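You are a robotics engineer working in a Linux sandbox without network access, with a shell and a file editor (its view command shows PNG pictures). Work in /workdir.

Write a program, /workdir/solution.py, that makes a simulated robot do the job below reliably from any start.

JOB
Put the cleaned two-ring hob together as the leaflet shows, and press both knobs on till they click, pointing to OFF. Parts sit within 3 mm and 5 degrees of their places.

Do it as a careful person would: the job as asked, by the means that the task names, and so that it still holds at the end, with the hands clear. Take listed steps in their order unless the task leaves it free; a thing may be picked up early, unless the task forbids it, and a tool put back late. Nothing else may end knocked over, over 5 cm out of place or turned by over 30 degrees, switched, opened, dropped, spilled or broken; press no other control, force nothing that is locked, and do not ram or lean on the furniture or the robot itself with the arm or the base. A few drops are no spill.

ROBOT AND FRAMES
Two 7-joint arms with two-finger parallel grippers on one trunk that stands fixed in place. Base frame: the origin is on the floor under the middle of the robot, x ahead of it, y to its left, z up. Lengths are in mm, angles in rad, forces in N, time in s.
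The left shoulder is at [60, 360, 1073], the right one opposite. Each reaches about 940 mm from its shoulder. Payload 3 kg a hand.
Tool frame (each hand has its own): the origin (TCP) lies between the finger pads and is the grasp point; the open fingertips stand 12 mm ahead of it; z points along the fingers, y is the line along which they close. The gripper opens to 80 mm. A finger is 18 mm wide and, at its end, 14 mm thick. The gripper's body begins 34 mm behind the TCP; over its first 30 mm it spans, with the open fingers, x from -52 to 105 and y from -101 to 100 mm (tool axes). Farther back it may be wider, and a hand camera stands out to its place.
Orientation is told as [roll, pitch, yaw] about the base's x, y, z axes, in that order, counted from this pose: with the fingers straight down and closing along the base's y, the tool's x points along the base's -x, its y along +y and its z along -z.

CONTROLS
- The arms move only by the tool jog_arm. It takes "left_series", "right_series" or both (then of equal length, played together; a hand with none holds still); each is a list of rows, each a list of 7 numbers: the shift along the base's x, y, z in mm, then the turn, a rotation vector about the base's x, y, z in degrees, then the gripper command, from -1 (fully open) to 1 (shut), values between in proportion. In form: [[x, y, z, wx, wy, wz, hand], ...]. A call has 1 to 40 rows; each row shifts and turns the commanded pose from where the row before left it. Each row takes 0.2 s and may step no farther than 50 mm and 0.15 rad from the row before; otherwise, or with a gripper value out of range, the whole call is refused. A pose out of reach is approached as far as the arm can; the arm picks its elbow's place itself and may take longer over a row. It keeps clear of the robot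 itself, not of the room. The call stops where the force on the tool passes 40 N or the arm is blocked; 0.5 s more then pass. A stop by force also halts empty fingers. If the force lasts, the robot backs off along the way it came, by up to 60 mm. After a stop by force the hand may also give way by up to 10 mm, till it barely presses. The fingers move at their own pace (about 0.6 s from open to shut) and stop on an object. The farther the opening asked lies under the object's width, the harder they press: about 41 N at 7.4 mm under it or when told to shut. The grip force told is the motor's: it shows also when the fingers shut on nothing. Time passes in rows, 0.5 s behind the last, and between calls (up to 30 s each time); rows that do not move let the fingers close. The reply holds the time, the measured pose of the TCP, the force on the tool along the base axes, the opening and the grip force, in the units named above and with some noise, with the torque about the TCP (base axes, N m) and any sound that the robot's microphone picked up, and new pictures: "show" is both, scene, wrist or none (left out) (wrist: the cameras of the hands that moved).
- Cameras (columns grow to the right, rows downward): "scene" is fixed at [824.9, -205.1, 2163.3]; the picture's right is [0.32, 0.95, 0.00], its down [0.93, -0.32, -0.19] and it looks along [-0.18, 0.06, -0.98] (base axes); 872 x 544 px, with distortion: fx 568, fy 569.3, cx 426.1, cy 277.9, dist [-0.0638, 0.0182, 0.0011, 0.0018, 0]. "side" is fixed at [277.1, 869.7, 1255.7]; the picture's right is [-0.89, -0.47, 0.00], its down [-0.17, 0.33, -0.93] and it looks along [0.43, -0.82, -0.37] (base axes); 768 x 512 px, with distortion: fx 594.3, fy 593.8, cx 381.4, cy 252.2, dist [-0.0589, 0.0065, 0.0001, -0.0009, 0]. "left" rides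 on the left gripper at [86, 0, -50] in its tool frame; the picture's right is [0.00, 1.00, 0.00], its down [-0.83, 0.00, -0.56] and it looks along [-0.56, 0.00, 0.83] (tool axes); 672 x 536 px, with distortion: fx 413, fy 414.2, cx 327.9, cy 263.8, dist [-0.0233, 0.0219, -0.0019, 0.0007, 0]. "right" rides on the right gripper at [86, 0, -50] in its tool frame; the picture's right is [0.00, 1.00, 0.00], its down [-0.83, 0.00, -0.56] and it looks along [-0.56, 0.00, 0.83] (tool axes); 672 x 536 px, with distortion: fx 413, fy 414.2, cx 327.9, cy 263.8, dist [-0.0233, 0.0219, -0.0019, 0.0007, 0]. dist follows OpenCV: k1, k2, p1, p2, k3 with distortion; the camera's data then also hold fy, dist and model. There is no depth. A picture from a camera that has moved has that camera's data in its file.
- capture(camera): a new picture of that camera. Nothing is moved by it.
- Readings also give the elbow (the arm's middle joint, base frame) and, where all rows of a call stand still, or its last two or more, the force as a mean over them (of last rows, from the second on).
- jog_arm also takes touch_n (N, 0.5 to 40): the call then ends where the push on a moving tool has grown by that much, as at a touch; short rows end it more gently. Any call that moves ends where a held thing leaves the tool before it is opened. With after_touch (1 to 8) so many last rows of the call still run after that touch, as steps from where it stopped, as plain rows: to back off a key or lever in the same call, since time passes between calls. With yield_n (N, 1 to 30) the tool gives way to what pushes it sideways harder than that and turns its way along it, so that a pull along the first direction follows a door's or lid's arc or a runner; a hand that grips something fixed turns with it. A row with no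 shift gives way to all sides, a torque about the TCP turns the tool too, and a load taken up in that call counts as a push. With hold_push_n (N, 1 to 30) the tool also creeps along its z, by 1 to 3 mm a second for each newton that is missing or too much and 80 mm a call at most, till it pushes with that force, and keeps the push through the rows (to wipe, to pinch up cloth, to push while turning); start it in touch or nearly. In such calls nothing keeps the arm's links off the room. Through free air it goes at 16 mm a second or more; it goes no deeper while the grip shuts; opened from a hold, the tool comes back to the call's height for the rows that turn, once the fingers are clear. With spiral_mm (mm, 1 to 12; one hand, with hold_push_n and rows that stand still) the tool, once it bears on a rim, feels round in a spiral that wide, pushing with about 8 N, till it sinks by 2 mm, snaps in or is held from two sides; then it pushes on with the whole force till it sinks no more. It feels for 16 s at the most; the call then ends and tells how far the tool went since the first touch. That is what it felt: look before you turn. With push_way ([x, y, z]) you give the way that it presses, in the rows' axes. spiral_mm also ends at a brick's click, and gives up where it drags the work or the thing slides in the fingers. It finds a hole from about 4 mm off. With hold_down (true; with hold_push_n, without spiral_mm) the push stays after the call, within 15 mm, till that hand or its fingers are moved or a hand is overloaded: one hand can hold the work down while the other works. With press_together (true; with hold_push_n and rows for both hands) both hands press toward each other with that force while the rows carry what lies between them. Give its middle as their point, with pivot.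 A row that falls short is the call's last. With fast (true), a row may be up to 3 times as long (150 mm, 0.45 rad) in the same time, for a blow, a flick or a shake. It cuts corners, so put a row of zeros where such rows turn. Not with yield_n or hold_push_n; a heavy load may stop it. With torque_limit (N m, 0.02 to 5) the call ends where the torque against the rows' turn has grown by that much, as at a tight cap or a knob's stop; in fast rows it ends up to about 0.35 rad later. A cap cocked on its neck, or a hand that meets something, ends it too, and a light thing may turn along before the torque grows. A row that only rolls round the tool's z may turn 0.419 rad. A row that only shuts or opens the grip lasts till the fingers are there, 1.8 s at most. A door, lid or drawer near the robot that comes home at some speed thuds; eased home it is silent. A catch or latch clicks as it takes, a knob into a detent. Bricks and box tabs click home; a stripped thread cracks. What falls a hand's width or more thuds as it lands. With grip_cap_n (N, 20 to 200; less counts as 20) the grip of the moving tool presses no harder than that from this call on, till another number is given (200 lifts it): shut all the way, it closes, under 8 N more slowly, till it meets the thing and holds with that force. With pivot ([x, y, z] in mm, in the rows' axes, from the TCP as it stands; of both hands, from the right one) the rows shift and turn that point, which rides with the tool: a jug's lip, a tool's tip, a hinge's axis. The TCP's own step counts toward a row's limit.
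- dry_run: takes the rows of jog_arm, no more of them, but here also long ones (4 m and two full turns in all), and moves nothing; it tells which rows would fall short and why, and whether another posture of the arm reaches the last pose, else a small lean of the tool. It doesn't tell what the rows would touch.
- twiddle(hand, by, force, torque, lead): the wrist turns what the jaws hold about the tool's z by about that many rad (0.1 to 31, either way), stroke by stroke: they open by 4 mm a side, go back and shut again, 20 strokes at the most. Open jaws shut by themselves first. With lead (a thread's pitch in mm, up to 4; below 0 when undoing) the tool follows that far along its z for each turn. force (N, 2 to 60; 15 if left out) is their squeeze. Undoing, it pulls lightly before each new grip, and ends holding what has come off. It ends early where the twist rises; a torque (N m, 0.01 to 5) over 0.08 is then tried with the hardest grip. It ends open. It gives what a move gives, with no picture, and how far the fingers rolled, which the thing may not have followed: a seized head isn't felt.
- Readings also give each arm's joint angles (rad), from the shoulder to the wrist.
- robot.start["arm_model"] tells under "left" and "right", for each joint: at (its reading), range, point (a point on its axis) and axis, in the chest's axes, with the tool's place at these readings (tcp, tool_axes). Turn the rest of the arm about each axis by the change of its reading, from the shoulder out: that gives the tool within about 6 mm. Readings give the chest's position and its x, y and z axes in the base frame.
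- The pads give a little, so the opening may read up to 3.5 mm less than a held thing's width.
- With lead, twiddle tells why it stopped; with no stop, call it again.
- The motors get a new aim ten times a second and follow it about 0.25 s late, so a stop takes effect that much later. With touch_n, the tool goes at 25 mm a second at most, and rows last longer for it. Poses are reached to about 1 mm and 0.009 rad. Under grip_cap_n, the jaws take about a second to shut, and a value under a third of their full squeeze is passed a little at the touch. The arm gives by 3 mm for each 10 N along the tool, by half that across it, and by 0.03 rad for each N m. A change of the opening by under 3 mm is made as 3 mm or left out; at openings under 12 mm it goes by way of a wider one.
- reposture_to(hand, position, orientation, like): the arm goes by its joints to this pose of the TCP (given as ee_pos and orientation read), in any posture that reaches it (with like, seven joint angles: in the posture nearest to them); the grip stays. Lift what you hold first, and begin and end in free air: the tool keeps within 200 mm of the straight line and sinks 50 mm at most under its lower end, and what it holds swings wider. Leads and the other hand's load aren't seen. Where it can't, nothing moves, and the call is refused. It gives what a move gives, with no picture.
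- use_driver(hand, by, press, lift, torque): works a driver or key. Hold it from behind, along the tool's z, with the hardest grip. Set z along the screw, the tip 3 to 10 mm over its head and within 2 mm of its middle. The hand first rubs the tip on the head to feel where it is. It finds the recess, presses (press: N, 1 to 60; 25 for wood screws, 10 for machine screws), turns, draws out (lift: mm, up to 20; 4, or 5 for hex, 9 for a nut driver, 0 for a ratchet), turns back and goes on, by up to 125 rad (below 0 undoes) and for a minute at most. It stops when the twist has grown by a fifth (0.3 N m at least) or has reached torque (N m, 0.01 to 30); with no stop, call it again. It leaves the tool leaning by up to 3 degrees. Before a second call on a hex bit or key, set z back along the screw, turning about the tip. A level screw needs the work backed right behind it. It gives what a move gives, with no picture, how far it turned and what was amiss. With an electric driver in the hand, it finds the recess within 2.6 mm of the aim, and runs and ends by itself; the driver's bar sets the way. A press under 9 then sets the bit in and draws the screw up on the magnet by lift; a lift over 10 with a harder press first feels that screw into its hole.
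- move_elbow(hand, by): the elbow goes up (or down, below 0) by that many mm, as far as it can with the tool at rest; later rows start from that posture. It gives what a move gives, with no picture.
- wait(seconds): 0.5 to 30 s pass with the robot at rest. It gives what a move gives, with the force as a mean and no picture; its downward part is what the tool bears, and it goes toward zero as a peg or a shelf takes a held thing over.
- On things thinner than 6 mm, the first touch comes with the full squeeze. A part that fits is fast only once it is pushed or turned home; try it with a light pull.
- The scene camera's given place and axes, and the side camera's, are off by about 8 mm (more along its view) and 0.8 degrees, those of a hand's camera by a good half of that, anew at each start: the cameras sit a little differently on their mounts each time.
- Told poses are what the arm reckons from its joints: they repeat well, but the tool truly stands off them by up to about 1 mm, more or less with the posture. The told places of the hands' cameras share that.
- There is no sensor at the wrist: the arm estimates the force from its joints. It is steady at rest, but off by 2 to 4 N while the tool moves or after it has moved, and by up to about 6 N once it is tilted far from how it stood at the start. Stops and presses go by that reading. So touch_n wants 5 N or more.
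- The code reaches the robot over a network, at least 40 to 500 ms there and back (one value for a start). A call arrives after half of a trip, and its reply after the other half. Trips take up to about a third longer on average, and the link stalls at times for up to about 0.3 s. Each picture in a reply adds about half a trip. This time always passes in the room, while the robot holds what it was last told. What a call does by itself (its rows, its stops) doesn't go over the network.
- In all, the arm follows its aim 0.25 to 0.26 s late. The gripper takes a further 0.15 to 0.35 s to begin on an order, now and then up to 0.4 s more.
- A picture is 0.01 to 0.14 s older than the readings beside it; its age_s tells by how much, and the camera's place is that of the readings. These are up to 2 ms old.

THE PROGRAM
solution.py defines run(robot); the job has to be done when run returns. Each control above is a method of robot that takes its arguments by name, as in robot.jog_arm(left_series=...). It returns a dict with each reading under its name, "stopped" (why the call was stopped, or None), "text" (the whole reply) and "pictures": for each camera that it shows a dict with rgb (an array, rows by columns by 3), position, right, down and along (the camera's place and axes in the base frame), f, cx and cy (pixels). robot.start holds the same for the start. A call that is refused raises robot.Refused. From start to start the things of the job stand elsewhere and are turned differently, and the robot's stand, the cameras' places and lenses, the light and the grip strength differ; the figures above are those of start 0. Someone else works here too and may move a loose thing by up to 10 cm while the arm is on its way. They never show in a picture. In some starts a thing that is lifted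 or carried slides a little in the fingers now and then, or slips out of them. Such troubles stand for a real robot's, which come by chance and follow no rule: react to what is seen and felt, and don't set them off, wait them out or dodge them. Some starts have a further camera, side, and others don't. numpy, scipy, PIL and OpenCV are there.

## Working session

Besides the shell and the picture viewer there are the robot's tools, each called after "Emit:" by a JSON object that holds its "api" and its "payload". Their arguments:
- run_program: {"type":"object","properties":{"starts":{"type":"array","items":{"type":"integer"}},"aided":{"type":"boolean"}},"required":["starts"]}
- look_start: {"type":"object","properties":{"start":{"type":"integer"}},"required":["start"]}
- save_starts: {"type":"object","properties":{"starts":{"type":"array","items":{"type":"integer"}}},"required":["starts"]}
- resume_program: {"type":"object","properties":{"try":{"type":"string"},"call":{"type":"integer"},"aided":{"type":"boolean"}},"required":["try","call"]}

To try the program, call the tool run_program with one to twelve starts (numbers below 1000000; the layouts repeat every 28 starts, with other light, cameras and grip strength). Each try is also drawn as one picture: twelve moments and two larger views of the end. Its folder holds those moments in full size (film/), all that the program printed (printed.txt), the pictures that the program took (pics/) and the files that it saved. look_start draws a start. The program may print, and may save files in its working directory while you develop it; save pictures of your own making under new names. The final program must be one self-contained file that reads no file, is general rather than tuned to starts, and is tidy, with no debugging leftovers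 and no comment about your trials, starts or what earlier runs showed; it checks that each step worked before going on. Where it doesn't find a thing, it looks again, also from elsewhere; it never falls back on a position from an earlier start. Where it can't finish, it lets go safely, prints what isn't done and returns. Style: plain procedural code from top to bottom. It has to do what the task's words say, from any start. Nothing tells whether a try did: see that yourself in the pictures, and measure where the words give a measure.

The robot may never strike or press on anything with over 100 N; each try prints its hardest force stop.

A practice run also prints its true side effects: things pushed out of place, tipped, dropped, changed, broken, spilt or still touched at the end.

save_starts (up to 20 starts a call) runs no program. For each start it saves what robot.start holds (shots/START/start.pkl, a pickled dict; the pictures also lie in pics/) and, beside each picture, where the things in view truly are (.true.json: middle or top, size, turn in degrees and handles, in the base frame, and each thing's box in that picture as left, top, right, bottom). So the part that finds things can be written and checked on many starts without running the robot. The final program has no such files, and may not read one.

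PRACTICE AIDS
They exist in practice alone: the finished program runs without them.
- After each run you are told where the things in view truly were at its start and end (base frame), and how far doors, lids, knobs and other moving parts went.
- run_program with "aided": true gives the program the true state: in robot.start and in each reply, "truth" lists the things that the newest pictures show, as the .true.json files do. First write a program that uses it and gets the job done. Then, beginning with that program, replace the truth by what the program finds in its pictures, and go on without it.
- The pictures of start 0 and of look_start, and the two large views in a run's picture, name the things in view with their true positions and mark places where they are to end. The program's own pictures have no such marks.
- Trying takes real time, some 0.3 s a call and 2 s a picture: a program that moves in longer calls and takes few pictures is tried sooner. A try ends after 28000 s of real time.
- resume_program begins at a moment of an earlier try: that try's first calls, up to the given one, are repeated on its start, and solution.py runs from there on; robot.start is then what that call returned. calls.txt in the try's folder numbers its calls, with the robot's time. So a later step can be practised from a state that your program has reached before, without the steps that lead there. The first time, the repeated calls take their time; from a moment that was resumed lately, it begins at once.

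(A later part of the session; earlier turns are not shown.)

```bash
cd /workdir; cat src/e_act.py
```

```text
# ---------------------------------------------------------------- moving

class Trouble(Exception):
    """A move or a check did not go as planned."""


class Lost(Trouble):
    """A part is not where it was thought to be."""


class Missing(Exception):
    """A part is nowhere to be seen, or cannot be got into its place."""


def hand_pose(job, hand):
    turn = Rotation.from_euler("xyz", job.reply[f"{hand}_orientation"]).as_rotvec()
    return frame(job.reply[f"{hand}_ee_pos"], np.degrees(turn))


def jog(job, hand, poses, gap=None, **options):
    """Send the hand through poses; returns whether it got through. A gap of 0 shuts the fingers."""
    if gap is not None:
        job.gaps[hand] = gap
    rows, last = [], job.aims[hand]
    for pose in poses:
        shift, turn = (pose - last)[:3, 3], turn_of(pose @ inv(last))
        pieces = int(max(norm(shift) / 45, norm(turn) / 8)) + 1
        rows += [[*map(float, np.r_[shift, turn] / pieces), 1 - job.gaps[hand] / 40]] * pieces
        last = pose
    for first in range(0, len(rows), 40):
        job.reply = job.robot.jog_arm(**{f"{hand}_series": rows[first:first + 40]}, **options)
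        job.sounds += [text for text in job.reply["text"].splitlines() if text.startswith("heard")]
        if job.reply["stopped"]:
            break
    now = hand_pose(job, hand)
    miss, twist = (now - last)[:3, 3], turn_of(now @ inv(last))
    arrived = not job.reply["stopped"] and norm(miss) < 4 and norm(twist) < 3
    job.aims[hand] = now.copy()
    if arrived and "hold_push_n" not in options:
        job.aims[hand][:3, 3] -= 0.7 * miss
        job.aims[hand][:3, :3] = frame(turn=-0.7 * twist)[:3, :3] @ now[:3, :3]
    if job.held and job.held[0] == hand:
        check_grip(job)
    return arrived


def is_gripped(job, hand, grips):
    return max(0.6, grips["width"] - 5) < job.reply[f"{hand}_finger_gap"] < grips["width"] + 5


def check_grip(job):
    hand, name, grips, hold = job.held
    if "left the tool" in (job.reply["stopped"] or ""):
        job.reply = job.robot.wait(seconds=1)
    if not is_gripped(job, hand, grips):
        job.held, job.poses[name] = None, hand_pose(job, hand) @ inv(hold)
        raise Lost(f"the {name} has slipped out of the hand")


def move(job, hand, target, step=30, gap=None, **options):
    return jog(job, hand, list(between(hand, job.aims[hand], target, step)[1:]) + [target], gap, **options)


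def set_fingers(job, hand, gap):
    jog(job, hand, [job.aims[hand]] * 3, gap)


def travel(job, hand, target, gap=None):
    """Go to target over everything in between; the other hand makes way first."""
    for other in SIDE:
        if other != hand and other not in job.parked:
            park(job, other)
    job.parked.discard(hand)
    go_over(job, hand, target, gap)


def go_over(job, hand, target, gap):
    if stretch(hand, target) > 730 or tilt_of(target) > 125:
        raise Trouble(f"the {hand} hand cannot reach there")
    route = plan_route(job, hand, target, max(job.gaps[hand], gap or 0, job.reply[f"{hand}_finger_gap"]))
    across, stride = [route[0]], 26 if job.held else 40
    for pose, following in zip(route[1:], route[2:]):
        if norm((following - across[-1])[:3, 3]) > stride or norm(turn_of(following @ inv(across[-1]))) > 7.9:
            across.append(pose)
    rise = list(between(hand, job.aims[hand], route[0], 25)[1:])
    if norm((route[0] - job.aims[hand])[:3, 3]) > 5 and gap not in (None, job.gaps[hand]):
        jog(job, hand, rise)
        rise = []
    sink = list(between(hand, route[-1], target, 25))
    if not jog(job, hand, rise + across + [route[-1]] + sink + [target], gap):
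        if job.reply["stopped"] or not move(job, hand, target):
            raise Trouble(f"the {hand} hand did not get where it was to go ({job.reply['stopped']})")


def park(job, hand):
    job.parked.add(hand)
    go_over(job, hand, frame((500, 420 * SIDE[hand], 1090)), None if job.held and job.held[0] == hand else 80)


def mend_postures(job):
    """Bring an arm whose shoulder has wound round back to an easy posture."""
    for hand in SIDE:
        joints = job.reply[f"{hand}_joint angles"]
        if max(abs(joints[0]), abs(joints[2])) > 1.3:
            park(job, hand)
            job.reply = job.robot.reposture_to(hand=hand, position=job.reply[f"{hand}_ee_pos"], orientation=[0, 0, 0],
                                               like=[0, 0, 0, 2, 0, 1.2, 0])
            job.aims[hand] = hand_pose(job, hand)


# ---------------------------------------------------------------- looking

def snapshot(job, hand):
    picture = job.robot.capture(camera=hand)["pictures"][hand]
    return make_view(picture, hand_pose(job, hand), job.mounts[hand], job.reply[f"{hand}_finger_gap"])


def photograph(job, hand):
    return hide_fingers(snapshot(job, hand))


def look_at(job, hand, spot, distance, yaw=None, pitch=0, gap=80):
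    """Bring the hand's camera to look at a spot from this distance, as near to that yaw and pitch as it can."""
    yaw = yaw_of(job.aims[hand]) if yaw is None else yaw
    yaws, pitches, farther = grid(np.arange(-180, 180, 10), (0, -10, -20, -30), (-30, 0, 30, 60)).T
    poses = turned(Z, yaw + yaws) @ turned(Y, pitch + pitches)
    camera = poses @ job.mounts[hand]
    poses[:, :3, 3] = spot - camera[:, :3, 3] - (distance + farther)[:, None] * camera[:, :3, 2]
    cost = pose_cost(hand, raised(poses, -15), gap, height_maps(job))
    _, y, z = place_points(inv(job.hobs[hand]), place_points(poses, 275 * Z[None])[:, 0]).T
    cost += 100 * ((stretch(hand, poses) > 710) | ((y < SHELF[0] + 70) & (z > SHELF[1] - 25)))
    cost += 0.03 * abs(yaws) + 0.05 * abs(pitches) + 0.05 * abs(farther)
    if cost.min() > 100:
        raise Trouble(f"the {hand} hand cannot look there")
    travel(job, hand, poses[cost.argmin()], gap)


def told_mount(job, hand):
    picture = job.robot.capture(camera=hand)["pictures"][hand]
    axes = Rotation.from_matrix(np.array([picture["right"], picture["down"], picture["along"]]).T)
    return inv(hand_pose(job, hand)) @ frame(picture["position"], np.degrees(axes.as_rotvec()))


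def locate_hob(job):
    """Find the hob from above with the right hand; returns the view that shows it."""
    move(job, "left", frame((480, 430, 1150)), 40, 80)
    job.parked.add("left")
    for x, y, pitch in ((520, -120, 8), (520, -300, 8), (520, 60, 8), (600, -120, 8), (450, -120, 0)):
        move(job, "right", frame((x, y, 1180), pitch * Y), 40, 80)
        job.mounts["right"] = find_mount(snapshot(job, "right"), job.mounts["right"])
        view = photograph(job, "right")
        score, hob = find_hob(view)
        if score > 0.55:
            job.hobs = {hand: hob for hand in SIDE}
            return
    raise Trouble("the hob was not found")


def calibrate_hand(job, hand):
    """Find how this hand's camera really sits, and where this hand sees the hob."""
    side = SIDE[hand]
    own, other = FIXTURES[:2][::side]
    for attempt in range(3):
        views, finger_views, first = [], [], job.mounts[hand]
        for fixture, yaw, gap in ((own, 0, 80), (own, 70, 40), (FIXTURES[2 + (side < 0)], -70, 20), (other, -25, 60)):
            shape, place = fixture
            spot = (job.hobs[hand] @ place)[:3, 3] + 6 * Z
            far = stretch(hand, frame(spot + (0, 0, 75))) > 725
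            look_at(job, hand, spot, 260 if far else 145, side * yaw + 10 * attempt, gap=gap)
            view = snapshot(job, hand)
            if not views:
                job.mounts[hand] = find_mount(view, first)
                view["eye"] = inv(view["tool"] @ job.mounts[hand])
            finger_views.append(view)
            views.append(hide_fingers(dict(view, clear=view["clear"].copy())))
            _, seen = fit(views[-1], shape, job.hobs[hand] @ place, (3, 3, 1 if len(views) > 2 else 3, 0.01, 0.01, 0.01))
            if len(views) == 1:
                job.hobs[hand] = seen @ inv(place)
            if len(views) == 3:
                pivot = (job.hobs[hand] @ own[1])[:3, 3]
                was, now = (job.hobs[hand] @ place)[:3, 3] - pivot, seen[:3, 3] - pivot
                angle = np.degrees(np.arctan2(np.cross(was, now)[2], was @ now))
                job.hobs[hand] = frame(pivot, angle * Z) @ frame(-pivot) @ job.hobs[hand]
            if len(views) > 1:
                job.mounts[hand], job.hobs[hand] = calibrate(views, finger_views, job.mounts[hand], job.hobs[hand])
        for view in views + finger_views:
            view["eye"] = inv(view["tool"] @ job.mounts[hand])
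        scores = [max(quality(view, shape, job.hobs[hand] @ place) for shape, place in FIXTURES) for view in views]
        if min(scores) > 0.55 and np.mean([quality(v, finger_shape(v["gap"]), v["tool"]) for v in finger_views]) > 0.6:
            return
        job.mounts[hand] = first
    raise Trouble(f"the {hand} camera could not be calibrated")


def sort_out(hob, matches):
    """Share the matches (name, quality, pose) out among the parts, one part to a spot."""
    names, places = list(STEPS), []
    table, poses = np.zeros((len(names), len(matches))), {}
    for name, score, pose in sorted(matches, key=lambda match: -match[1]):
        middle, radius = (pose @ frame(10 * Z))[:3, 3], SHAPES[name]["radius"]
        if score < 0.55 or any(norm((pose - hob @ place)[:2, 3]) < 25 for _, place in FIXTURES):
            continue
        same = [i for i, (spot, size) in enumerate(places)
                if norm((spot - middle)[:2]) < 0.8 * min(size, radius) + 5 and 0.5 < size / radius < 2]
        if not same:
            places.append((middle, radius))
        cell = names.index(name), (same or [len(places) - 1])[0]
        if score - 0.5 > table[cell]:
            table[cell], poses[cell] = score - 0.5, pose
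    found = {names[cell[0]]: poses[cell] for cell in zip(*linear_sum_assignment(-table)) if cell in poses}
    knobs = sorted((found.pop(name) for name in names[-2:] if name in found), key=lambda pose: -pose[1, 3])
    return {**found, **dict(zip(names[-2:] if knobs and knobs[0][1, 3] > hob[1, 3] else names[:-3:-1], knobs))}


OUTLOOKS = np.array([(-90, 390), (-90, 590), (-90, -390), (-90, -630),
                     (-90, -800), (-60, -130), (-60, 130), (60, -700), (60, -420), (60, 420)])


def overview(job, spot, yaw=0, pitch=12):
    """The hand that is best placed to see the counter or the hob round a spot, and its view of it."""
    spot = np.append(spot[:2], max(floor_at(job.hobs["right"], spot[None])[0], job.hobs["right"][2, 3] + COUNTER))
    hand = min(SIDE, key=lambda hand: stretch(hand, frame(spot)) + 60 * (hand in job.parked))
    look_at(job, hand, spot, 320, yaw, pitch)
    return hand, photograph(job, hand)


def survey(job):
    """Find all parts on the counter."""
    hob, matches = job.hobs["right"], []
    views = [overview(job, place_points(hob, np.array([[x, y, 0]]))[0])[1] for x, y in OUTLOOKS[:4]]
    for tilts in ((0,), (18, 36)):
        for name in set(STEPS) - set(sort_out(hob, matches)):
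            guesses = guesses_in_view(job, SHAPES[name], tilts)
            matches += [(name, *match) for view in views for match in search(view, SHAPES[name], guesses, 4, 1.5)]
    job.poses = sort_out(hob, matches)
    for name in STEPS:
        if name not in job.poses:
            find_again(job, name)


def without_known(job, hand, view):
    """The view without the edges of the hob and of the parts whose places are known."""
    for name, pose in job.poses.items():
        if name not in job.seated and 0 < quality(view, SHAPES[name], pose) < 0.6:
            score, pose = fit(view, SHAPES[name], pose, (6, 6, 1.5, 2, 2, 6))
            job.poses[name] = pose if score > 0.65 else job.poses[name]
    for shape, pose in things(job, hand):
        hide_edges(view, shape, pose)
    return view


def likely_poses(job, view, shape):
    """Poses in which a view seems to show a part, the likeliest first."""
    doubtful = []
    for tilts in likely_tilts(shape):
        for score, pose in search(view, shape, guesses_in_view(job, shape, tilts), 6, 4):
            if score > 0.5 and is_resting(job, shape, pose, 10):
                if score > 0.66:
                    yield pose
                else:
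                    doubtful.append((score, pose))
    yield from (pose for _, pose in sorted(doubtful, key=lambda match: -match[0])[:3])


def find_again(job, name):
    """Look for a part, first where it was last, and make sure of it from close by."""
    shape, hob, tried, best = SHAPES[name], job.hobs["right"], [], (0, None)
    outlooks = list(place_points(hob, np.c_[OUTLOOKS, np.zeros(len(OUTLOOKS))]))
    last = job.poses.pop(name, None)
    if last is not None:
        near = np.array([min(last[0, 3], hob[0, 3] + 90) - 20, last[1, 3], 0])
        outlooks = [near] * 3 + sorted(outlooks, key=lambda spot: norm((spot - near)[:2]))
    for count, spot in enumerate(outlooks):
        try:
            hand, view = overview(job, spot, *((0, 12), (50, -5), (-50, -5))[count % 3])
            for pose in likely_poses(job, without_known(job, hand, view), shape):
                if sum(norm((pose - other)[:3, 2:] * (25, 1)) < 12 for other in tried) < 2:
                    tried.append(pose)
                    look_at(job, hand, (pose @ shape["middle"])[:3, 3], 110 + 1.6 * shape["radius"], (0, -50, 50)[count % 3])
                    close_view = without_known(job, hand, photograph(job, hand))
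                    score, pose = fit_lying(close_view, shape, pose)
                    if score * credit(close_view, pose) > best[0] and is_resting(job, shape, pose, 6):
                        best = score * credit(close_view, pose), pose
                if best[0] > 0.66:
                    break
        except Trouble as trouble:
            print(f"{name}: {trouble}")
        if best[0] > max(0.66 - 0.03 * count, 0.55):
            job.poses[name] = best[1]
            return
    raise Missing(f"the {name} was not found")


def measure_hold(job, other_holds=()):
    """See how the part sits in the hand now."""
    hand, name, grips, hold = job.held
    view = photograph(job, hand)
    score, pose = fit_held(view, SHAPES[name], [hold, *other_holds], 4 if name.endswith("head") else 1)
    job.poses[name] = pose if score > 0.35 else view["tool"] @ inv(hold)
    job.held = hand, name, grips, inv(job.poses[name]) @ view["tool"]


# ---------------------------------------------------------------- the job

def close_on(job, hand, name, pick, grips):
    """Come in along the last stretch, feeling for anything in the way, and shut the fingers on the part."""
    move(job, hand, pick, 3, grips["opening"], touch_n=8)
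    if norm((hand_pose(job, hand) - pick)[:3, 3]) > 3.5:
        job.failed_picks.append(pick)
        raise Trouble(f"the fingers met something on their way to the {name}")
    set_fingers(job, hand, 0)
    if not is_gripped(job, hand, grips):
        job.failed_picks.append(pick)
        set_fingers(job, hand, grips["opening"])
        raise Trouble(f"the fingers did not close on the {name}")


def pick_up(job, name):
    """Hover over a part until it lies where it is expected, then grip and lift it."""
    shape, seen_from = SHAPES[name], None
    for attempt in range(6):
        plan = plan_pick(job, name, 0.5 + attempt)
        if plan is None:
            other = in_the_way(job, name)
            if other:
                move_aside(job, other)
            raise Lost(f"there was no room to grip the {name}")
        hand, pick, grips, hold = plan
        hover = raised(pick, 35)
        if (seen_from == hand and norm((hover - job.aims[hand])[:3, 3]) < 8
                and norm(turn_of(hover @ inv(job.aims[hand]))) < 12):
            break
        travel(job, hand, hover, grips["opening"])
        score, pose = fit_lying(photograph(job, hand), shape, job.poses[name])
        seen_from = hand if score > max(0.42, 0.56 - 0.06 * attempt) else None
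        if seen_from:
            job.poses[name] = pose
        else:
            find_again(job, name)
    else:
        raise Trouble(f"the {name} was not seen well enough to grip it")
    move(job, hand, raised(pick, 28), gap=grips["opening"])
    close_on(job, hand, name, pick, grips)
    job.held, job.picked_at = (hand, name, grips, hold), pick
    as_it_lay = inv(job.poses[name]) @ hand_pose(job, hand)
    move(job, hand, raised(pick, 25), 10)
    measure_hold(job, [as_it_lay])


def hand_over(job):
    """Turn the held part the right way up: the hands face each other, and the other one takes it by its top."""
    giver, name, held_by, hold = job.held
    taker, shape = "right" if giver == "left" else "left", SHAPES[name]
    meeting = np.array([job.hobs["right"][0, 3] - 85, 0, job.hobs["right"][2, 3] + 165])
    facing = {hand: frame(meeting, -90 * side * X) @ turned(Z, -45) for hand, side in SIDE.items()}
    options = [(grips, pose) for grips in STEPS[name]["grips"] if grips["use"] != "hand over"
               for pose in grips["poses"] if abs(pose[2, 2]) > 0.999 and grips["width"] > 30]
    grips, new_hold = min(options, key=lambda option: 3 * (option[0]["use"] != "seat") + norm(
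        turn_of(inv(facing[giver]) @ facing[taker] @ inv(option[1]) @ hold)))
    travel(job, giver, facing[taker] @ inv(new_hold) @ hold)
    measure_hold(job)
    job.parked.discard(taker)
    try:
        go_over(job, taker, facing[taker] @ frame(130 * Z), grips["opening"])
        move(job, taker, job.poses[name] @ new_hold @ frame(40 * Z))
        score, pose = fit(photograph(job, taker), shape, job.poses[name], (2, 2, 2, 2, 2, 2))
        close_on(job, taker, name, (pose if score > 0.5 else job.poses[name]) @ new_hold, grips)
        job.held = taker, name, grips, new_hold
        set_fingers(job, giver, held_by["opening"])
    finally:
        for hand in sorted(SIDE, key=lambda hand: bool(job.held) and job.held[0] == hand):
            if not job.held or job.held[0] != hand:
                move(job, hand, job.aims[hand] @ frame(130 * Z), 15)
                park(job, hand)
    measure_hold(job)


def lower_into(job, hand, name, target, way_in):
    """Lower the held part until it bears; returns how far it still is above target."""
    move(job, hand, raised(target, way_in + 4))
    move(job, hand, raised(target, -2.5), 2, touch_n=6)
    if (hand_pose(job, hand) - target)[2, 3] > 2.5:
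        move(job, hand, raised(target, -2.5), 1.5, touch_n=8)
    return (hand_pose(job, hand) - target)[2, 3]


def press_knob(job, hand, above):
    """Press the knob on until it clicks, feeling for the spindle if it is not on it yet."""
    for force in (24, 30):
        if not clicked(job):
            search_for_it = {"spiral_mm": 4} if above > 4 else {}
            before = hand_pose(job, hand)[2, 3]
            jog(job, hand, [job.aims[hand]] * 15, hold_push_n=force, **search_for_it)
            above -= before - hand_pose(job, hand)[2, 3]
    return clicked(job)


def clicked(job):
    return any("snap" in sound or "click" in sound for sound in job.sounds)


def put_down(job, to_seat):
    """Carry the held part to its seat, or to a spot from which it can be seated, and let go of it there."""
    for _ in range(4):
        goal, seating = plan_put(job, to_seat)
        hand, name, grips, hold = job.held
        way_in = STEPS[name]["way in"] if seating else 4
        hover = raised(goal @ hold, way_in + 10)
        if norm((hover - job.aims[hand])[:3, 3]) < 4 and norm(turn_of(hover @ inv(job.aims[hand]))) < 5:
            break
        travel(job, hand, hover)
        measure_hold(job)
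    else:
        raise Trouble(f"the {name} does not keep still in the hand")
    job.sounds = []
    above = lower_into(job, hand, name, goal @ hold, way_in)
    if seating and name.endswith("knob"):
        if not press_knob(job, hand, above):
            raise Trouble(f"the {name} did not click")
    elif seating and above > 3:
        jog(job, hand, [job.aims[hand]] * 10, hold_push_n=8, spiral_mm=3)
        if (hand_pose(job, hand) - goal @ hold)[2, 3] > 3:
            raise Trouble(f"the {name} does not go down into its place")
    job.held, job.poses[name] = None, hand_pose(job, hand) @ inv(hold)
    set_fingers(job, hand, release_gap(grips))
    move(job, hand, job.aims[hand] @ frame(25 * Z), 8)


def move_aside(job, name):
    """Set a part that is in the way down on a free spot."""
    for _ in range(3):
        try:
            if not job.held:
                pick_up(job, name)
            return put_down(job, to_seat=False)
        except Trouble as trouble:
            print(f"{name}: {trouble}")
            back_off(job)
            if isinstance(trouble, Lost):
                find_again(job, name)
    raise Missing(f"the {name} could not be moved out of the way")


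def sits_right(job, hand, name):
    shape, off = SHAPES[name], inv(job.hobs[hand] @ STEPS[name]["seat"]) @ job.poses[name]
    askew = abs(wrap(yaw_of(off), shape["period"])) if shape["period"] else 0
    rise = np.sin(np.radians(tilt_of(off))) * shape["radius"]
    return norm(off[:2, 3]) < 2.6 and abs(off[2, 3]) < 2.8 and askew < 4 and rise < 2.6 and tilt_of(off) < 6


def check_seat(job, name):
    """Look whether a part sits in its place; it takes two looks to say that it does not."""
    shape, spot = SHAPES[name], (job.poses[name] @ SHAPES[name]["middle"])[:3, 3]
    hand, amiss = min(SIDE, key=lambda hand: stretch(hand, frame(spot)) + 150 * (hand in job.parked)), 0
    for turn in (0, 50, -100):
        look_at(job, hand, spot, 95 + 1.6 * shape["radius"], yaw_of(job.aims[hand]) + turn)
        score, pose = fit_lying(photograph(job, hand), shape, job.poses[name])
        if score > 0.55:
            job.poses[name] = pose
            if sits_right(job, hand, name):
                return True
            amiss += 1
        if amiss == 2:
            break
    if not amiss:
        raise Lost(f"the {name} is not seen in its place")
    return False


def back_off(job):
    for hand in set(SIDE) - job.parked:
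        if not job.held and job.reply[f"{hand}_finger_gap"] < 12:
            set_fingers(job, hand, 15)
        if job.aims[hand][2, 3] < job.hobs[hand][2, 3] + 120:
            move(job, hand, raised(job.aims[hand], 25), 10)


def install(job, name):
    """Get one part into its place, trying anew where something goes wrong."""
    upset, lost, failures = False, False, 0
    for _ in range(12):
        try:
            if upset:
                back_off(job)
            mend_postures(job)
            if lost:
                find_again(job, name)
            upset = lost = False
            if job.held:
                measure_hold(job)
            else:
                at_seat = norm((job.poses[name] - job.hobs["right"] @ STEPS[name]["seat"])[:3, 3]) < 8
                if at_seat and check_seat(job, name):
                    job.seated.append(name)
                    return
                pick_up(job, name)
            if job.held[2]["use"] == "hand over" and failures < 2:
                hand_over(job)
                mend_postures(job)
            put_down(job, to_seat=failures < 2)
            failures = 0
        except Trouble as trouble:
            print(f"{name}: {trouble}")
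            upset, lost, failures = True, lost or isinstance(trouble, Lost), failures + 1 if job.held else 0
    raise Missing(f"the {name} could not be put in its place")


def run(robot):
    job = SimpleNamespace(robot=robot, reply=robot.start, gaps={hand: 80 for hand in SIDE}, parked=set(), hobs={},
                          poses={}, seated=[], held=None, picked_at=None, failed_picks=[], sounds=[])
    job.aims = {hand: hand_pose(job, hand) for hand in SIDE}
    job.mounts = {hand: told_mount(job, hand) for hand in SIDE}
    try:
        locate_hob(job)
        for hand in ("right", "left"):
            calibrate_hand(job, hand)
        survey(job)
        for name in STEPS:
            install(job, name)
    except (Trouble, Missing, robot.Refused) as trouble:
        print(f"Stopped: {trouble}")
    try:
        if job.held:
            put_down(job, to_seat=False)
        for hand in set(SIDE) - job.parked if job.hobs else ():
            park(job, hand)
    except (Trouble, robot.Refused) as trouble:
        print(f"Could not clear the hands: {trouble}")
    left = [name for name in STEPS if name not in job.seated]
    print("Not done: " + ", ".join(left) if left else "The hob is put together.")
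```

```bash
cd /workdir; cat src/d_plan.py
```

```text
# ---------------------------------------------------------------- planning

SIDE = {"left": 1, "right": -1}
MAP_CORNER, MAP_CELLS, CELL = np.array([300, -1300]), (400, 1200), 2
PITCHES = (0, 8, -8, 15, -15, 21, -21, 27, -27, 33, -33)
ROLLS = {0: 0, 7: 3, -7: 3, 14: 7, -14: 7}
REGRIP, STEEPEST = 6, 34
NEARBY = np.vstack([spots(radius, 0, 6) for radius in (30, 60, 100)])


def make_grips(poses, width, rolls, use="seat", cost=0):
    """Ways to hold a part: the hand's poses in the part's frame, with the pads flat on it.

    At the pick the hand may come rolled by one of rolls; closing then turns the part to the pads.
    The use of a grip is to seat the part, to set it down on a better spot, or to hand it over.
    """
    poses = poses.reshape(-1, 4, 4)
    return {"poses": poses, "width": width, "opening": min(80, width + 22), "rolls": rolls, "use": use,
            "cost": cost + 0.15 * abs(np.degrees(np.arcsin(poses[:, 2, 0])))}


def grips_across(width, tips, yaws, pitches=PITCHES, base=np.eye(4), **options):
    """Grips over the origin of base, with the fingertips ending at the height tips above it."""
    pitches = np.array(pitches)
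    leaning = frame(tips * Z, np.outer(pitches, Y)) @ frame(12 * Z - np.outer(5 * np.tan(np.radians(pitches)), X))
    return make_grips(base @ turned(Z, np.array(yaws))[:, None] @ leaning, width, ROLLS, **options)


def grips_when_fallen(width, low, high, yaws):
    """Grips on a round wall from low to high, for a part that lies on its side or upside down."""
    steep = frame((low + high) / 2 * Z, np.outer((45, -45, 57, -57, 69, -69, 81, -81), Y)) @ frame(6 * Z)
    return [make_grips(turned(Z, np.array(yaws))[:, None] @ steep, width, ROLLS, "set down", 5),
            grips_across(width, 2, yaws, base=frame(high * Z, 180 * X), use="hand over")]


def grips_on_wall(width, radius, height, slope, rolls):
    """Grips on a wall that leans outward by slope, for the camera on either side."""
    return [make_grips(turned(Z, np.arange(0, 360, 15))[:, None] @ frame((0, side * radius, height), -side * slope * X)
                       @ turned(Y, np.array(PITCHES[:7])), width, {side * roll: cost for roll, cost in rolls.items()})
            for side in (1, -1)]


def grips_on_arms(radius):
    return [make_grips(turned(Z, np.arange(45, 360, 90))[:, None] @ frame((-radius, 0, 63), yaw * Z)
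                       @ turned(Y, np.array(PITCHES[:5])), 5, {0: 0, 7: 4, -7: 4}, cost=yaw / 60) for yaw in (0, 180)]


def make_steps():
    """The leaflet's steps in order: each part's seat on the hob, its way in, and its grips."""
    all_round, fork_in_view = np.arange(0, 360, 15), np.arange(-40, 41, 10)
    steps = {}

    def add(name, seat, way_in, grips):
        narrow = [dict(kind, opening=max(kind["width"] + 9, 15), cost=kind["cost"] + 3) for kind in grips]
        steps[name] = {"seat": frame(seat), "way in": way_in, "grips": grips + narrow}
    burners = (("large", LARGE, 30, 81), ("small", SMALL, 24, 69))
    for size, axis, _, pan in burners:
        add(f"{size} drip pan", axis, 33, grips_on_wall(2, pan + 0.2, 18.5, 25, {0: 0, 6: 0.5, 12: 1, 18: 3, 25: 6}))
    for size, axis, r, _ in burners:
        add(f"{size} burner head", axis + 6 * Z, 14, [
            grips_across(2 * r, 13, fork_in_view), grips_across(2 * r, 13, fork_in_view + 180, use="set down", cost=1),
            grips_across(2 * r, 13, (-50, 50, -130, 130), use="set down", cost=3),
            grips_across(2 * r + 10, 12, (-90, 90), base=frame(-5 * X), use="set down", cost=4),
            grips_across(2 * r / 3 - 1, 2, all_round, base=frame(11 * Z, 180 * X), use="hand over", cost=1),
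            *grips_when_fallen(2 * r, 17.5, 26, (-45, 45, -135, 135))])
    for size, axis, r, _ in burners:
        add(f"{size} flame ring", axis + 24 * Z, 9, [
            grips_across(2 * r - 1, 8.7, all_round), *grips_when_fallen(2 * r - 1, 8.3, 18.4, all_round)])
    for size, axis, r, _ in burners:
        add(f"{size} burner cap", axis + 37 * Z, 7, [
            grips_across(2 * r, 6.2, all_round), *grips_when_fallen(2 * r, 5, 13.5, all_round)])
    for size, axis, r, _ in burners:
        add(f"{size} pan support", axis, 20, grips_on_arms(r + 17))
    add("wok ring", LARGE + 66 * Z, 11, grips_on_wall(3, 61.8, 19, 0, ROLLS))
    for side, spindle in SPINDLES.items():
        add(f"{side} knob", spindle + 2 * Z, 13, [
            grips_across(12, 14, [0, 180], [0]), grips_across(12, 16, [0, 180], use="set down"),
            grips_across(35, 6.5, all_round, use="set down", cost=2), *grips_when_fallen(36, 0, 11, all_round)])
    return steps


STEPS = make_steps()


def things(job, hand, without=None):
    """The shapes and poses of all that is known to stand on the hob and the counter."""
    return ([(shape, job.hobs[hand] @ pose) for shape, pose in FIXTURES]
            + [(SHAPES[name], pose) for name, pose in job.poses.items() if name != without])


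def ground_map(job, without=None):
    """Where the map's cells lie in the hob's frame, and the height of all that a part could lie on."""
    hob = job.hobs["right"]
    cells = grid(*(MAP_CORNER[i] + CELL * np.arange(MAP_CELLS[i]) for i in (0, 1)), [0])
    x, y, _ = place_points(inv(hob), cells).T.reshape(3, *MAP_CELLS)
    heights = np.where((abs(x + 28) < 137) & (abs(y) < 262), 0, COUNTER + 1.5)
    heights[(x > 40) & (abs(y + 270) < 15)] = -20
    heights = (heights + hob[2, 3]).astype(np.float32)
    for shape, pose in things(job, "right", without):
        points = place_points(pose, shape["cloud"])
        np.maximum.at(heights, map_index(points), points[:, 2])
    return x, y, heights


def widened(heights, cells):
    return cv2.dilate(heights, cv2.getStructuringElement(cv2.MORPH_ELLIPSE, (cells, cells)))


def height_maps(job, without=None):
    """The height of all that stands around, with the leaflet and the walls, widened by a little and by more."""
    x, y, heights = ground_map(job, without)
    leaflet = (x > 112) & (abs(y) < 220)
    heights[leaflet] = job.hobs["right"][2, 3] + 50 + 3.5 * (x[leaflet] - 112)
    return [np.where(np.maximum(x - WALL, SIDE_WALL - y) > -margin, WALL_TOP, widened(heights, cells))
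            for cells, margin in ((3, 1), (9, 2), (17, 8))]


def map_index(points):
    return tuple(np.rint((points[..., i] - MAP_CORNER[i]) / CELL).clip(0, MAP_CELLS[i] - 1).astype(int) for i in (0, 1))


def clearance(poses, points, heights):
    points = place_points(poses, points)
    return (points[..., 2] - heights[map_index(points)]).min(-1)


def finger_points(gap):
    section = ((0, -12), (5, -12), (10, -12), (14, -5), (0, -3), (16, 5), (21, 18), (27, 30))
    return np.array([(x, side * (gap / 2 + out), z) for side in (1, -1) for x in (-8, -3, 3, 8) for out, z in section])


BODY = np.vstack([grid((-18, -6, 6, 18), np.linspace(-99, 99, 15), [34]), grid((-28, 28), (-102, 0, 102), (60, 110)),
                  grid((-92, -80), (-13, 0, 13), [47]), grid((-111, -65, -45), (-13, 13), [68]),
                  grid((30, 41, 52), (-18, -6, 6, 18), [43]), grid([52], (-18, 18), [81]),
                  spots(48, 110, 8), spots(60, 240, 8)])


def bearing(hand, poses):
    """The direction from the shoulder to each pose."""
    return np.degrees(np.arctan2(poses[..., 1, 3] - 360 * SIDE[hand], poses[..., 0, 3] - 60))


def wrist_turn(hand, poses):
    """How far the last joint is from the middle of its range."""
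    return wrap(yaw_of(poses) - bearing(hand, poses) + 45 * SIDE[hand])


def stretch(hand, poses):
    """The distance from the shoulder to the wrist; the arm is straight at 719."""
    up = poses[..., :3, 2]
    to_flange = poses[..., :3, 3] + 207 * up - (60, 360 * SIDE[hand], 1073)
    along = (to_flange * up).sum(-1)
    return np.hypot(along, norm(to_flange - along[..., None] * up, axis=-1) - 88)


def pose_cost(hand, poses, gap, maps, leeway=1):
    """How awkward each pose is for the hand; infinite where it is out of reach or in the way of something."""
    reach, twist = stretch(hand, poses), abs(wrist_turn(hand, poses))
    cost = np.full(reach.shape, np.inf)
    open_to = (reach < 715) & (twist < 150) & (tilt_of(poses) < 42)
    poses, reach, twist = poses[open_to], reach[open_to], twist[open_to]
    fingers = [clearance(poses, finger_points(gap), heights) for heights in maps[:2]]
    body = [clearance(poses, BODY, heights) for heights in maps[1:]]
    cost[open_to] = (np.where((fingers[0] > -leeway) & (body[0] > 4 - leeway), 0, np.inf)
                     + 2 * (-1 - fingers[0]).clip(0) + 2 * (3 - body[0]).clip(0) + 0.05 * (430 - reach).clip(0)
                     + 0.2 * (3 - fingers[1]).clip(0, 15) + 0.2 * (12 - body[1]).clip(0, 20)
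                     + 0.15 * (reach - 695).clip(0) + 0.1 * (twist - 120).clip(0) + 0.06 * tilt_of(poses)
                     + 0.004 * abs(wrap(yaw_of(poses))))
    return cost


def seats(job, hand, name):
    """The poses in which a part is in its place, as this hand knows the hob."""
    return job.hobs[hand] @ STEPS[name]["seat"] @ turned(Z, np.arange(0, 360, SHAPES[name]["period"] or 15))


def seating_cost(job, hand, name, grips, holds, maps, leeway=1):
    """The cost of each hold (the hand's pose in the part's frame) at each of the part's seats."""
    cost = pose_cost(hand, seats(job, hand, name) @ holds[:, None], release_gap(grips), maps, leeway)
    return cost if grips["use"] == "seat" else cost + np.inf


def release_gap(grips):
    return float(np.clip(grips["width"] + 11, 13, 80))


def resting_spots(job, name, maps):
    """Free spots to set a part down on, each with the cost of seating it from there."""
    shape, hob = SHAPES[name], job.hobs["right"]
    room = shape["radius"] + 14
    spots_ = laid_down(shape, hob @ frame(grid(np.arange(-135, 140, 27), np.arange(-600, 500, 30), [0])), hob)
    around = place_points(spots_, np.vstack([spots(room * part, 0, 24) for part in (0.25, 0.5, 0.75, 1)]))
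    heights = maps[1][map_index(around)]
    spots_ = spots_[(abs(heights - spots_[:, 2:3, 3]).max(1) < 1.5) & (place_points(inv(hob), around)[..., 0].min(1) > -185)]
    spots_ = spots_[np.argsort(norm(spots_[:, :3, 3] - (hob @ frame((-100, 0, 60)))[:3, 3], axis=1))[:60]]
    spots_ = (spots_[:, None] @ turned(Z, np.arange(0, 360, 30))).reshape(-1, 4, 4)
    onward = np.full(len(spots_), np.inf)
    for hand in SIDE:
        for grips in (grips for grips in STEPS[name]["grips"] if grips["use"] == "seat"):
            level = grips["poses"][grips["cost"] == grips["cost"].min()][::2]
            seating = seating_cost(job, hand, name, grips, level, maps).min(1)
            picking = pose_cost(hand, spots_[:, None] @ level, grips["opening"], maps)
            onward = np.minimum(onward, (picking + seating).min(1))
    return spots_, np.minimum(onward, 50) + 0.01 * abs(yaw_of(spots_)) + 0.01 * (hob[2, 3] - spots_[:, 2, 3])


def resting_cost(job, hand, name, grips, hold, resting, maps, leeway=1):
    """Poses to let go of a part in, as upright as the hand can hold it, and the cost of each."""
    goals, onward = resting
    if tilt_of(hold) > STEEPEST:
        axis = np.cross(hold[:3, 2], Z)
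        lean = turned(X, 180) if tilt_of(hold) > 135 else turned(axis / norm(axis), tilt_of(hold) - STEEPEST)
        goals = laid_down(SHAPES[name], goals @ lean, job.hobs["right"])
    return goals, pose_cost(hand, goals @ hold, release_gap(grips), maps, leeway) + onward


def plan_pick(job, name, loyalty):
    """The best way to take a part from where it lies: the hand, its pose, the grips and the hold.

    Loyalty is the cost of turning the hand away from how it stands.
    """
    with_part, without_part = height_maps(job), height_maps(job, name)
    options = []
    for hand in SIDE:
        for grips in STEPS[name]["grips"]:
            rolls = frame(-4 * Z) @ turned(X, np.array(list(grips["rolls"]))) @ frame(4 * Z)
            picks = job.poses[name] @ grips["poses"][:, None] @ rolls
            cost = pose_cost(hand, picks, grips["opening"], with_part) + list(grips["rolls"].values())
            cost += loyalty * (norm(picks[..., :3, :3] - job.aims[hand][:3, :3], axis=(-1, -2)) > 0.15)
            for failed in job.failed_picks:
                cost += 8 * (norm((picks - failed)[..., :3, :] * (40, 40, 40, 1), axis=(-1, -2)) < 25)
            for index in np.flatnonzero(np.isfinite(cost.min(1))):
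                options.append((cost[index].min() + grips["cost"][index], hand, picks[index, cost[index].argmin()],
                                grips, grips["poses"][index]))
    best, resting = (np.inf, None), None
    for cost, hand, pick, grips, hold in sorted(options, key=lambda option: option[0]):
        if cost > best[0]:
            break
        onward = seating_cost(job, hand, name, grips, hold[None], without_part).min()
        if grips["use"] == "hand over":
            onward = 3 * REGRIP
        elif onward > REGRIP and cost + REGRIP < best[0]:
            resting = resting or resting_spots(job, name, without_part)
            _, by_way_of = resting_cost(job, hand, name, grips, hold, resting, without_part)
            onward = min(onward, REGRIP + by_way_of.min(initial=np.inf))
        if cost + onward < best[0]:
            best = cost + onward, (hand, pick, grips, hold)
    return best[1]


def plan_put(job, to_seat):
    """Where the held part is to go: its pose there, and whether that is its seat."""
    hand, name, grips, hold = job.held
    maps = height_maps(job, name)
    goals, cost = seats(job, hand, name), seating_cost(job, hand, name, grips, hold[None], maps, 7)[0]
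    to_seat = to_seat and np.isfinite(cost.min())
    if not to_seat:
        goals, cost = resting_cost(job, hand, name, grips, hold, resting_spots(job, name, maps), maps, 7)
    cost = cost + 1.5 * (norm((goals @ hold - job.aims[hand])[:, :2] * (70, 70, 70, 1), axis=(-1, -2)) > 12)
    return (goals[cost.argmin()] if np.isfinite(cost.min(initial=np.inf)) else job.picked_at @ inv(hold)), to_seat


def between(hand, start, end, step, bends=(0, 0)):
    """Poses from start to end in small steps, with the wrist turning within its range."""
    ends = np.array([start, end])
    yaws = wrist_turn(hand, ends) + bearing(hand, ends) - 45 * SIDE[hand]
    leans = [turn_of(pose @ turned(Z, -yaw)) for pose, yaw in zip(ends, yaws)]
    count = max(np.hypot(norm((end - start)[:3, 3]), 3 * abs(bends[0]) + 6 * abs(bends[1])) / step,
                np.hypot(yaws[1] - yaws[0], norm(leans[1] - leans[0])) / 7)
    part = np.linspace(0, 1, int(count) + 2)[:, None]
    aside = bends[0] * np.sin(np.pi * part) + bends[1] * np.sin(2 * np.pi * part)
    return (frame(start[:3, 3] + part * (end - start)[:3, 3] + aside * X, leans[0] + part * (leans[1] - leans[0]))
            @ turned(Z, yaws[0] + part[:, 0] * (yaws[1] - yaws[0])))


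def plan_route(job, hand, target, gap):
    """Poses that lead to target clear of everything; a load is kept low and away from edges and loose parts."""
    hob, points, routes = job.hobs["right"], np.vstack([finger_points(gap), BODY]), []
    if job.held and job.held[0] == hand:
        _, name, _, hold = job.held
        points = np.vstack([points, place_points(inv(hold), SHAPES[name]["cloud"][::23])])
        heights, load, bends = height_maps(job, name)[2], inv(hold), grid(np.arange(-150, 211, 30), (0, -35, 35, -70, 70))
    else:
        heights, load, bends = np.maximum(height_maps(job)[1], hob[2, 3]), None, grid((0, -30, -60, -100, -150), [0])
    for bend in bends:
        route = between(hand, job.aims[hand], target, 12, bend)
        swept = place_points(route, points)
        under = heights[map_index(swept)]
        room = (swept[..., 2] - np.where(under < WALL_TOP, under, 0)).min(1)
        needed = route[:, 2, 3] + ((14 - room).clip(0) if load is None else 14 - room)
        route[:, 2, 3] = maximum_filter1d(needed, 7, mode="nearest")
        fall = route[:, 2, 3] - hob[2, 3]
        if load is not None:
            middles = (route @ load)[:, :3, 3]
            fall = middles[:, 2] - np.mean([floor_at(hob, middles + aside) for aside in NEARBY], axis=0)
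            for other in set(job.poses) - {name, *job.seated}:
                fall += 150 * (norm((middles - job.poses[other][:3, 3])[:, :2], axis=1) < SHAPES[other]["radius"] + 20)
        steps = norm(np.diff(np.vstack([job.aims[hand][:3, 3], route[:, :3, 3], target[:3, 3]]), axis=0), axis=1)
        routes.append(((steps * (30 + np.r_[fall, fall[-1]])).sum() / 1000 + 20 * (under >= WALL_TOP).any(1).sum()
                       + 5 * (stretch(hand, route).max() - 712).clip(0), route))
    return min(routes, key=lambda option: option[0])[1]


def guesses_in_view(job, shape, tilts):
    """Poses in which a part may lie anywhere: on the counter, on the hob, or on what stands there."""
    hob = job.hobs["right"]
    squares = grid(np.arange(-185, 230, 48), np.arange(-900, 640, 48), [0])
    squares = place_points(hob, squares[(squares[:, 0] < 110) | (abs(squares[:, 1]) > 240)])
    guesses = laid_down(shape, tipped(shape, squares, tilts), hob)
    if not job.poses:
        return guesses
    lifts = -clearance(guesses, shape["cloud"][::37], widened(ground_map(job)[2], 3))
    return np.vstack([raised(guesses[lifts > lift - 6], lift) for lift in range(12, 90, 12)] + [guesses])


def is_resting(job, shape, pose, leeway):
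    """Whether a part in this pose would lie on something, neither afloat nor sunk."""
    points = place_points(pose, shape["cloud"][::7])
    return (clearance(pose, shape["cloud"][::7], widened(ground_map(job)[2], 9)) < leeway
            and points[:, 2].min() > floor_at(job.hobs["right"], points).min() - leeway)


def in_the_way(job, name):
    """A loose part without which the named one could be gripped, if there is one."""
    loose = [other for other in job.poses if other != name and other not in job.seated]
    for other in sorted(loose, key=lambda other: norm((job.poses[other] - job.poses[name])[:2, 3]) - SHAPES[other]["radius"])[:3]:
        rest = {key: pose for key, pose in job.poses.items() if key != other}
        if plan_pick(SimpleNamespace(**{**vars(job), "poses": rest}), name, 0) and plan_pick(job, other, 0):
            return other
```

```bash
cd /workdir; cat src/c_find.py; cat dev/h.py; ls runs/019* | head -20
```

```text
def find_mount(view, mount):
    """The hand camera's pose in the tool's frame, corrected by where it sees the fingers."""
    fingers, tool = finger_shape(view["gap"]), view["tool"]
    guesses = [tool @ frame(shift) for shift in grid(*[(-5, 5)] * 3)]
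    _, seen = max((fit(view, fingers, guess, (3, 3, 3, 0.01, 0.01, 0.01), tool, 300) for guess in guesses),
                  key=lambda match: match[0])
    return inv(seen) @ tool @ mount


def hob_quality(view, hob):
    return np.mean([quality(view, shape, hob @ pose) for shape, pose in FIXTURES])


def find_hob(view):
    """The quality and pose of the hob, from its two burner bases."""
    guesses = frame(grid(np.arange(480, 950, 48), np.arange(-600, 600, 48), [900]))
    large, small = ([fit(view, shape, pose, (4, 4, 20, 0.01, 0.01, 0.01), tries=200)[1][:3, 3]
                     for _, pose in scan(view, shape, guesses, 4)] for shape, _ in FIXTURES[:2])
    eye, span, best = inv(view["eye"])[:3, 3], norm(LARGE - SMALL), (0, None)
    for a in large:
        for b in small:
            a, b = ((spot - eye) / (eye - spot)[2] for spot in (a, b))
            depth = span / max(norm(a - b), 1e-6)
            if abs(eye[2] - depth - 900) > 60:
                continue
            hob = frame(eye + a * depth, Z * np.degrees(np.arctan2(b[0] - a[0], a[1] - b[1]))) @ frame(-LARGE)

            def hob_for(values, hob=hob):
                return hob @ frame(5 * values[:3], 2 * values[3] * Z)
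            values = refine([(view, shape) for shape, _ in FIXTURES],
                            lambda v: [view["eye"] @ hob_for(v) @ pose for _, pose in FIXTURES], np.zeros(4), (8, 5, 3))
            best = max(best, (hob_quality(view, hob_for(values)), hob_for(values)), key=lambda match: match[0])
    return best


def calibrate(views, finger_views, mount, hob):
    """The camera's mount and the hob's pose that explain close views of the hob and the fingers."""
    def unpack(values):
        return mount @ frame(3 * values[:3], 0.5 * values[3:6]), hob @ frame(5 * values[6:9], values[9] * Z)

    def poses_for(values):
        camera, place = unpack(values)
        return ([inv(view["tool"] @ camera) @ place @ pose for view in views for _, pose in FIXTURES]
                + [inv(camera)] * len(finger_views))
    sightings = ([(view, shape) for view in views for shape, _ in FIXTURES]
                 + [(view, finger_shape(view["gap"])) for view in finger_views])
    return unpack(refine(sightings, poses_for, np.zeros(10), (8, 8, 6, 4, 3, 2, 2)))


def floor_at(hob, spots):
    """The height of the hob's top, the counter or the room's floor under these spots."""
    x, y, _ = place_points(inv(hob), spots).T
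    top = np.where((abs(x + 28) < 135) & (abs(y) < 260), 0, COUNTER + 1.5)
    return np.where((x > -215) & (y < 640), hob[2, 3] + top, 0)


def laid_down(shape, poses, hob):
    """The poses, raised or lowered until the shape rests on the hob's top or the counter."""
    poses = poses.copy()
    poses[:, 2, 3] = floor_at(hob, poses[:, :3, 3]) - (poses[:, 2, :3] @ shape["cloud"][::7].T).min(1)
    return poses


def tipped(shape, spots, tilts):
    """Poses of a shape with its middle on these spots, tipped toward all sides by each of the tilts."""
    turns = np.vstack([turned(Z, np.linspace(0, 360, 1 + int(15 * np.sin(np.radians(tilt))), endpoint=False))
                       @ turned(X, tilt) for tilt in tilts])
    return (frame(spots)[:, None] @ turns @ inv(shape["middle"])).reshape(-1, 4, 4)


def likely_tilts(shape):
    """How a part may lie, from the likeliest tilts to those that only a small part can have."""
    return [(0,), (18, 36)] + [(180,), (56, 77, 98, 120, 141, 162)] * (shape["radius"] < 40)


def turn_evidence(view, shape, pose, shifts=np.eye(4)):
    """How much speaks for (above 0) or against the way in which a shape is turned about its axis."""
    lines, marks = in_sight(shape, view["eye"] @ pose, "turning")
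    score = likeness(view, lines, marks, view["eye"] @ shifts @ pose, 1.8).max()
    return (score - 0.35) * len(lines) / max(len(shape["turning"][0]), 1)


def best_match(view, shape, matches):
    return max(matches, key=lambda match: match[0] + 0.5 * turn_evidence(view, shape, match[1]))


def fit_turned(view, shape, guess, spread):
    """Like fit, for a shape of which it is not known how it is turned about its axis."""
    spin = spread[3] if 45 < tilt_of(guess) < 135 else 0.01
    score, pose = fit(view, dict(shape, all=shape["round"]), guess, (*spread[:5], spin), tries=200)
    if not shape["period"]:
        return score, pose
    steps, turns = (-1, 0, 1), np.arange(0, shape["period"], 4)
    shifts = frame(grid(steps, steps, [0]))
    evidence = np.array([turn_evidence(view, shape, pose @ turn, shifts) for turn in turned(Z, turns)])
    peaks = np.flatnonzero(evidence == maximum_filter1d(evidence, 7, mode="wrap"))
    likely = turns[peaks[np.argsort(-evidence[peaks])[:3]]]
    return best_match(view, shape, [fit(view, shape, pose @ turn, (1, 1, 1, 3, 3, 3), tries=150)
                                    for turn in turned(Z, likely)])


def search(view, shape, guesses, count, height_doubt):
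    """The best few matches for a shape that lies about as in one of the guesses."""
    lean = 300 / (shape["radius"] + 30)
    matches = [fit_turned(view, shape, pose, (2.5, 2.5, height_doubt, lean, lean, 5))
               for _, pose in scan(view, shape, guesses, count)]
    return sorted(((score * credit(view, pose), pose) for score, pose in matches), key=lambda match: -match[0])


def fit_lying(view, shape, guess):
    """The quality and pose of a part that is thought to lie at guess."""
    tip = 150 / (shape["radius"] + 30)
    spread = (3, 3, 1.5, tip, tip, 6 if shape["period"] else 0.01)
    matches = [fit(view, shape, guess, spread)]
    if shape["period"] == 360:
        matches.append(fit_turned(view, shape, matches[0][1], (1.5, 1.5, 1.5, 3, 3, 6)))
    if shape["radius"] < 40:
        upside_down = matches[0][1] @ shape["middle"] @ turned(X, 180) @ inv(shape["middle"])
        score, pose = fit_turned(view, shape, upside_down, (2, 2, 4, 3, 3, 6))
        matches.append((score - 0.06, pose))
    if max(score for score, _ in matches) < 0.62:
        middles = (guess @ shape["middle"])[:3, 3] + np.outer((0, 8), Z)
        matches += search(view, shape, tipped(shape, middles, sum(likely_tilts(shape), ())), 8, 4)
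        _, pose = best_match(view, shape, matches)
        ray = (inv(view["eye"]) - pose)[:3, 3]
        matches += [fit(view, shape, frame(part * ray) @ pose, spread) for part in (-0.09, -0.045, 0.045, 0.09)]
    return best_match(view, shape, matches)


def fit_held(view, shape, holds, spin):
    """The quality and pose of a part in the hand, which is likely to sit as in one of holds still."""
    tool, size, matches = view["tool"], 30 / (shape["radius"] + 30), []
    edges, paint = shape["all"]
    pixels = project(view, place_points(view["eye"] @ tool @ inv(holds[0]), edges[:, :3]))
    shape = dict(shape, all=(edges[(abs(pixels - view["centre"]) < view["centre"]).all(1)], paint))
    near, far = (1.5, 0.7, 2, 4 * size, 6 * size, spin), (4, 2, 4, 6, 8, 2 * spin)
    for slide, pitch, spread in ((0, 0, near), (4, 0, near), (4, 0, far), (4, 20, far), (4, -20, far)):
        if spread is far and max(matches, key=lambda match: match[0])[0] > 0.5:
            break
        for hold in holds:
            score, pose = fit(view, shape, tool @ frame(-slide * Z, pitch * Y) @ inv(hold), spread, tool)
            change = inv(tool) @ pose @ hold
            matches.append((score - 0.01 * norm(change[:3, 3]) - 0.01 * norm(turn_of(change)), pose))
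    return max(matches, key=lambda match: match[0])
import sys,pickle,glob,time,os
src=''.join(open(f).read() for f in sorted(glob.glob('/workdir/src/[a-y]_*.py')))
exec(compile(src,'src','exec'))
DOWN0=np.diag([-1.,1,-1,1])
def ld(f):
    p=pickle.load(open(f,'rb'))
    if p['rgb'].ndim<3: p['rgb']=cv2.imdecode(p['rgb'],1)
    if 'reading' in p:
        h=p['hand']; r=p['reading']; T=np.eye(4); T[:3,:3]=Rotation.from_euler('xyz',r[h+'_orientation']).as_matrix(); T[:3,3]=r[h+'_ee_pos']; p['tool']=T; p['gap']=r[h+'_finger_gap']
    elif 'tool' not in p:
        T=np.eye(4); T[:3,:3]=p['tcp'][1]@DOWN0[:3,:3]; T[:3,3]=p['tcp'][0]; p['tool']=T
    C=np.eye(4); u,s,vt=np.linalg.svd(np.array([p['right'],p['down'],p['along']]).T); C[:3,:3]=u@vt; C[:3,3]=p['position']; p['told']=C
    return p
M0=DOWN0@frame([86.2,0,-51.1],[-26.82,-26.82,87.1])
def draw(p,view,items,crop=None,size=450,text=''):
    lens=np.array([[p["f"],0,p["cx"]],[0,p["fy"],p["cy"]],[0,0,1]])
    im=cv2.undistort(p['rgb'],lens,np.array(p['dist']))[:,:,::-1]; im=(255*(im/255.)**.7).astype(np.uint8)
    im[view['clear']==0]=im[view['clear']==0]*.6+[60,0,0]
    uv=[project(view,place_points(view['eye']@pose,in_sight(sh,view['eye']@pose)[0][:,:3])) for sh,pose in items]
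    uv=np.vstack(uv+[np.zeros((0,2))]); uv=uv[(uv[:,0]>0)&(uv[:,0]<672)&(uv[:,1]>0)&(uv[:,1]<536)]
    if crop and len(uv): lo=uv.min(0);hi=uv.max(0);c=(lo+hi)/2;h=(hi-lo).max()/2+12; H=size
    else: c=np.array([336,268.]);h=336; H=int(size*536/672)
    s=size/2/h; M=np.array([[s,0,size/2-c[0]*s],[0,s,H/2-c[1]*s]])
    im=cv2.warpAffine(im,M,(size,H),flags=cv2.INTER_CUBIC)
    for u in uv@M[:,:2].T+M[:,2]: cv2.circle(im,(int(u[0]*8),int(u[1]*8)),8 if crop else 4,(0,0,255),-1,cv2.LINE_AA,3)
    cv2.putText(im,text,(3,12),0,.45,(0,255,255),1); return im
def sheet(ims,cols,f='/tmp/a.png'):
    ims=list(ims); H=max(i.shape[0] for i in ims); ims=[np.pad(i,((0,H-i.shape[0]),(0,0),(0,0))) for i in ims]
    while len(ims)%cols: ims.append(ims[0]*0)
    cv2.imwrite(f,np.vstack([np.hstack(ims[i:i+cols]) for i in range(0,len(ims),cols)]))
np.set_printoptions(precision=2,suppress=True,linewidth=200)
if os.path.exists('/workdir/dev/gv.pkl'): MOUNT={k:M0@frame(4*v[:3],.3*v[3:6]) for k,v in pickle.load(open('/workdir/dev/gv.pkl','rb')).items()}
def true_pose(t):
    n=t['name']; c=np.array(t['centre'],float); yaw=t['yaw']+90; T=frame([c[0],c[1],t['foot_top_z'][0]],Z*yaw)
    return T@frame([5,0,0]) if 'head' in n else T
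def key(t): return 'left knob' if 'knob' in t['name'] else t['name']
def lv(run,n):
    p=pickle.load(open(glob.glob(f'/workdir/runs/{run}*/v{n:03d}.pkl')[0] if '*' in run or not os.path.isdir('/workdir/runs/'+run) else f'/workdir/runs/{run}/v{n:03d}.pkl','rb'))
    p['rgb']=cv2.imdecode(p['rgb'],1)
    return p,hide_fingers(make_view(p,p['tool'],p['mount'],p['gap']))
def tpose(p,name):
    T=[t for t in p['truth'] if t['name']==name or ('knob' in name and 'knob' in t['name'])]
    if not T: return None
    t=min(T,key=lambda t:norm(t['centre']-p['tool'][:3,3]))
    return frame(t['centre'],Z*(t['yaw']+90))@frame([5 if 'head' in name else 0,0,-SHAPES[name]['middle'][2,3]])
runs/019_start24:
calls.txt
film
film.png
job0034.pkl
job0051.pkl
job0068.pkl
job0104.pkl
job0137.pkl
job0172.pkl
job0208.pkl
job0297.pkl
job0350.pkl
job0367.pkl
job0384.pkl
job0418.pkl
job0470.pkl
log.txt
o015.jpg
o016.jpg
```

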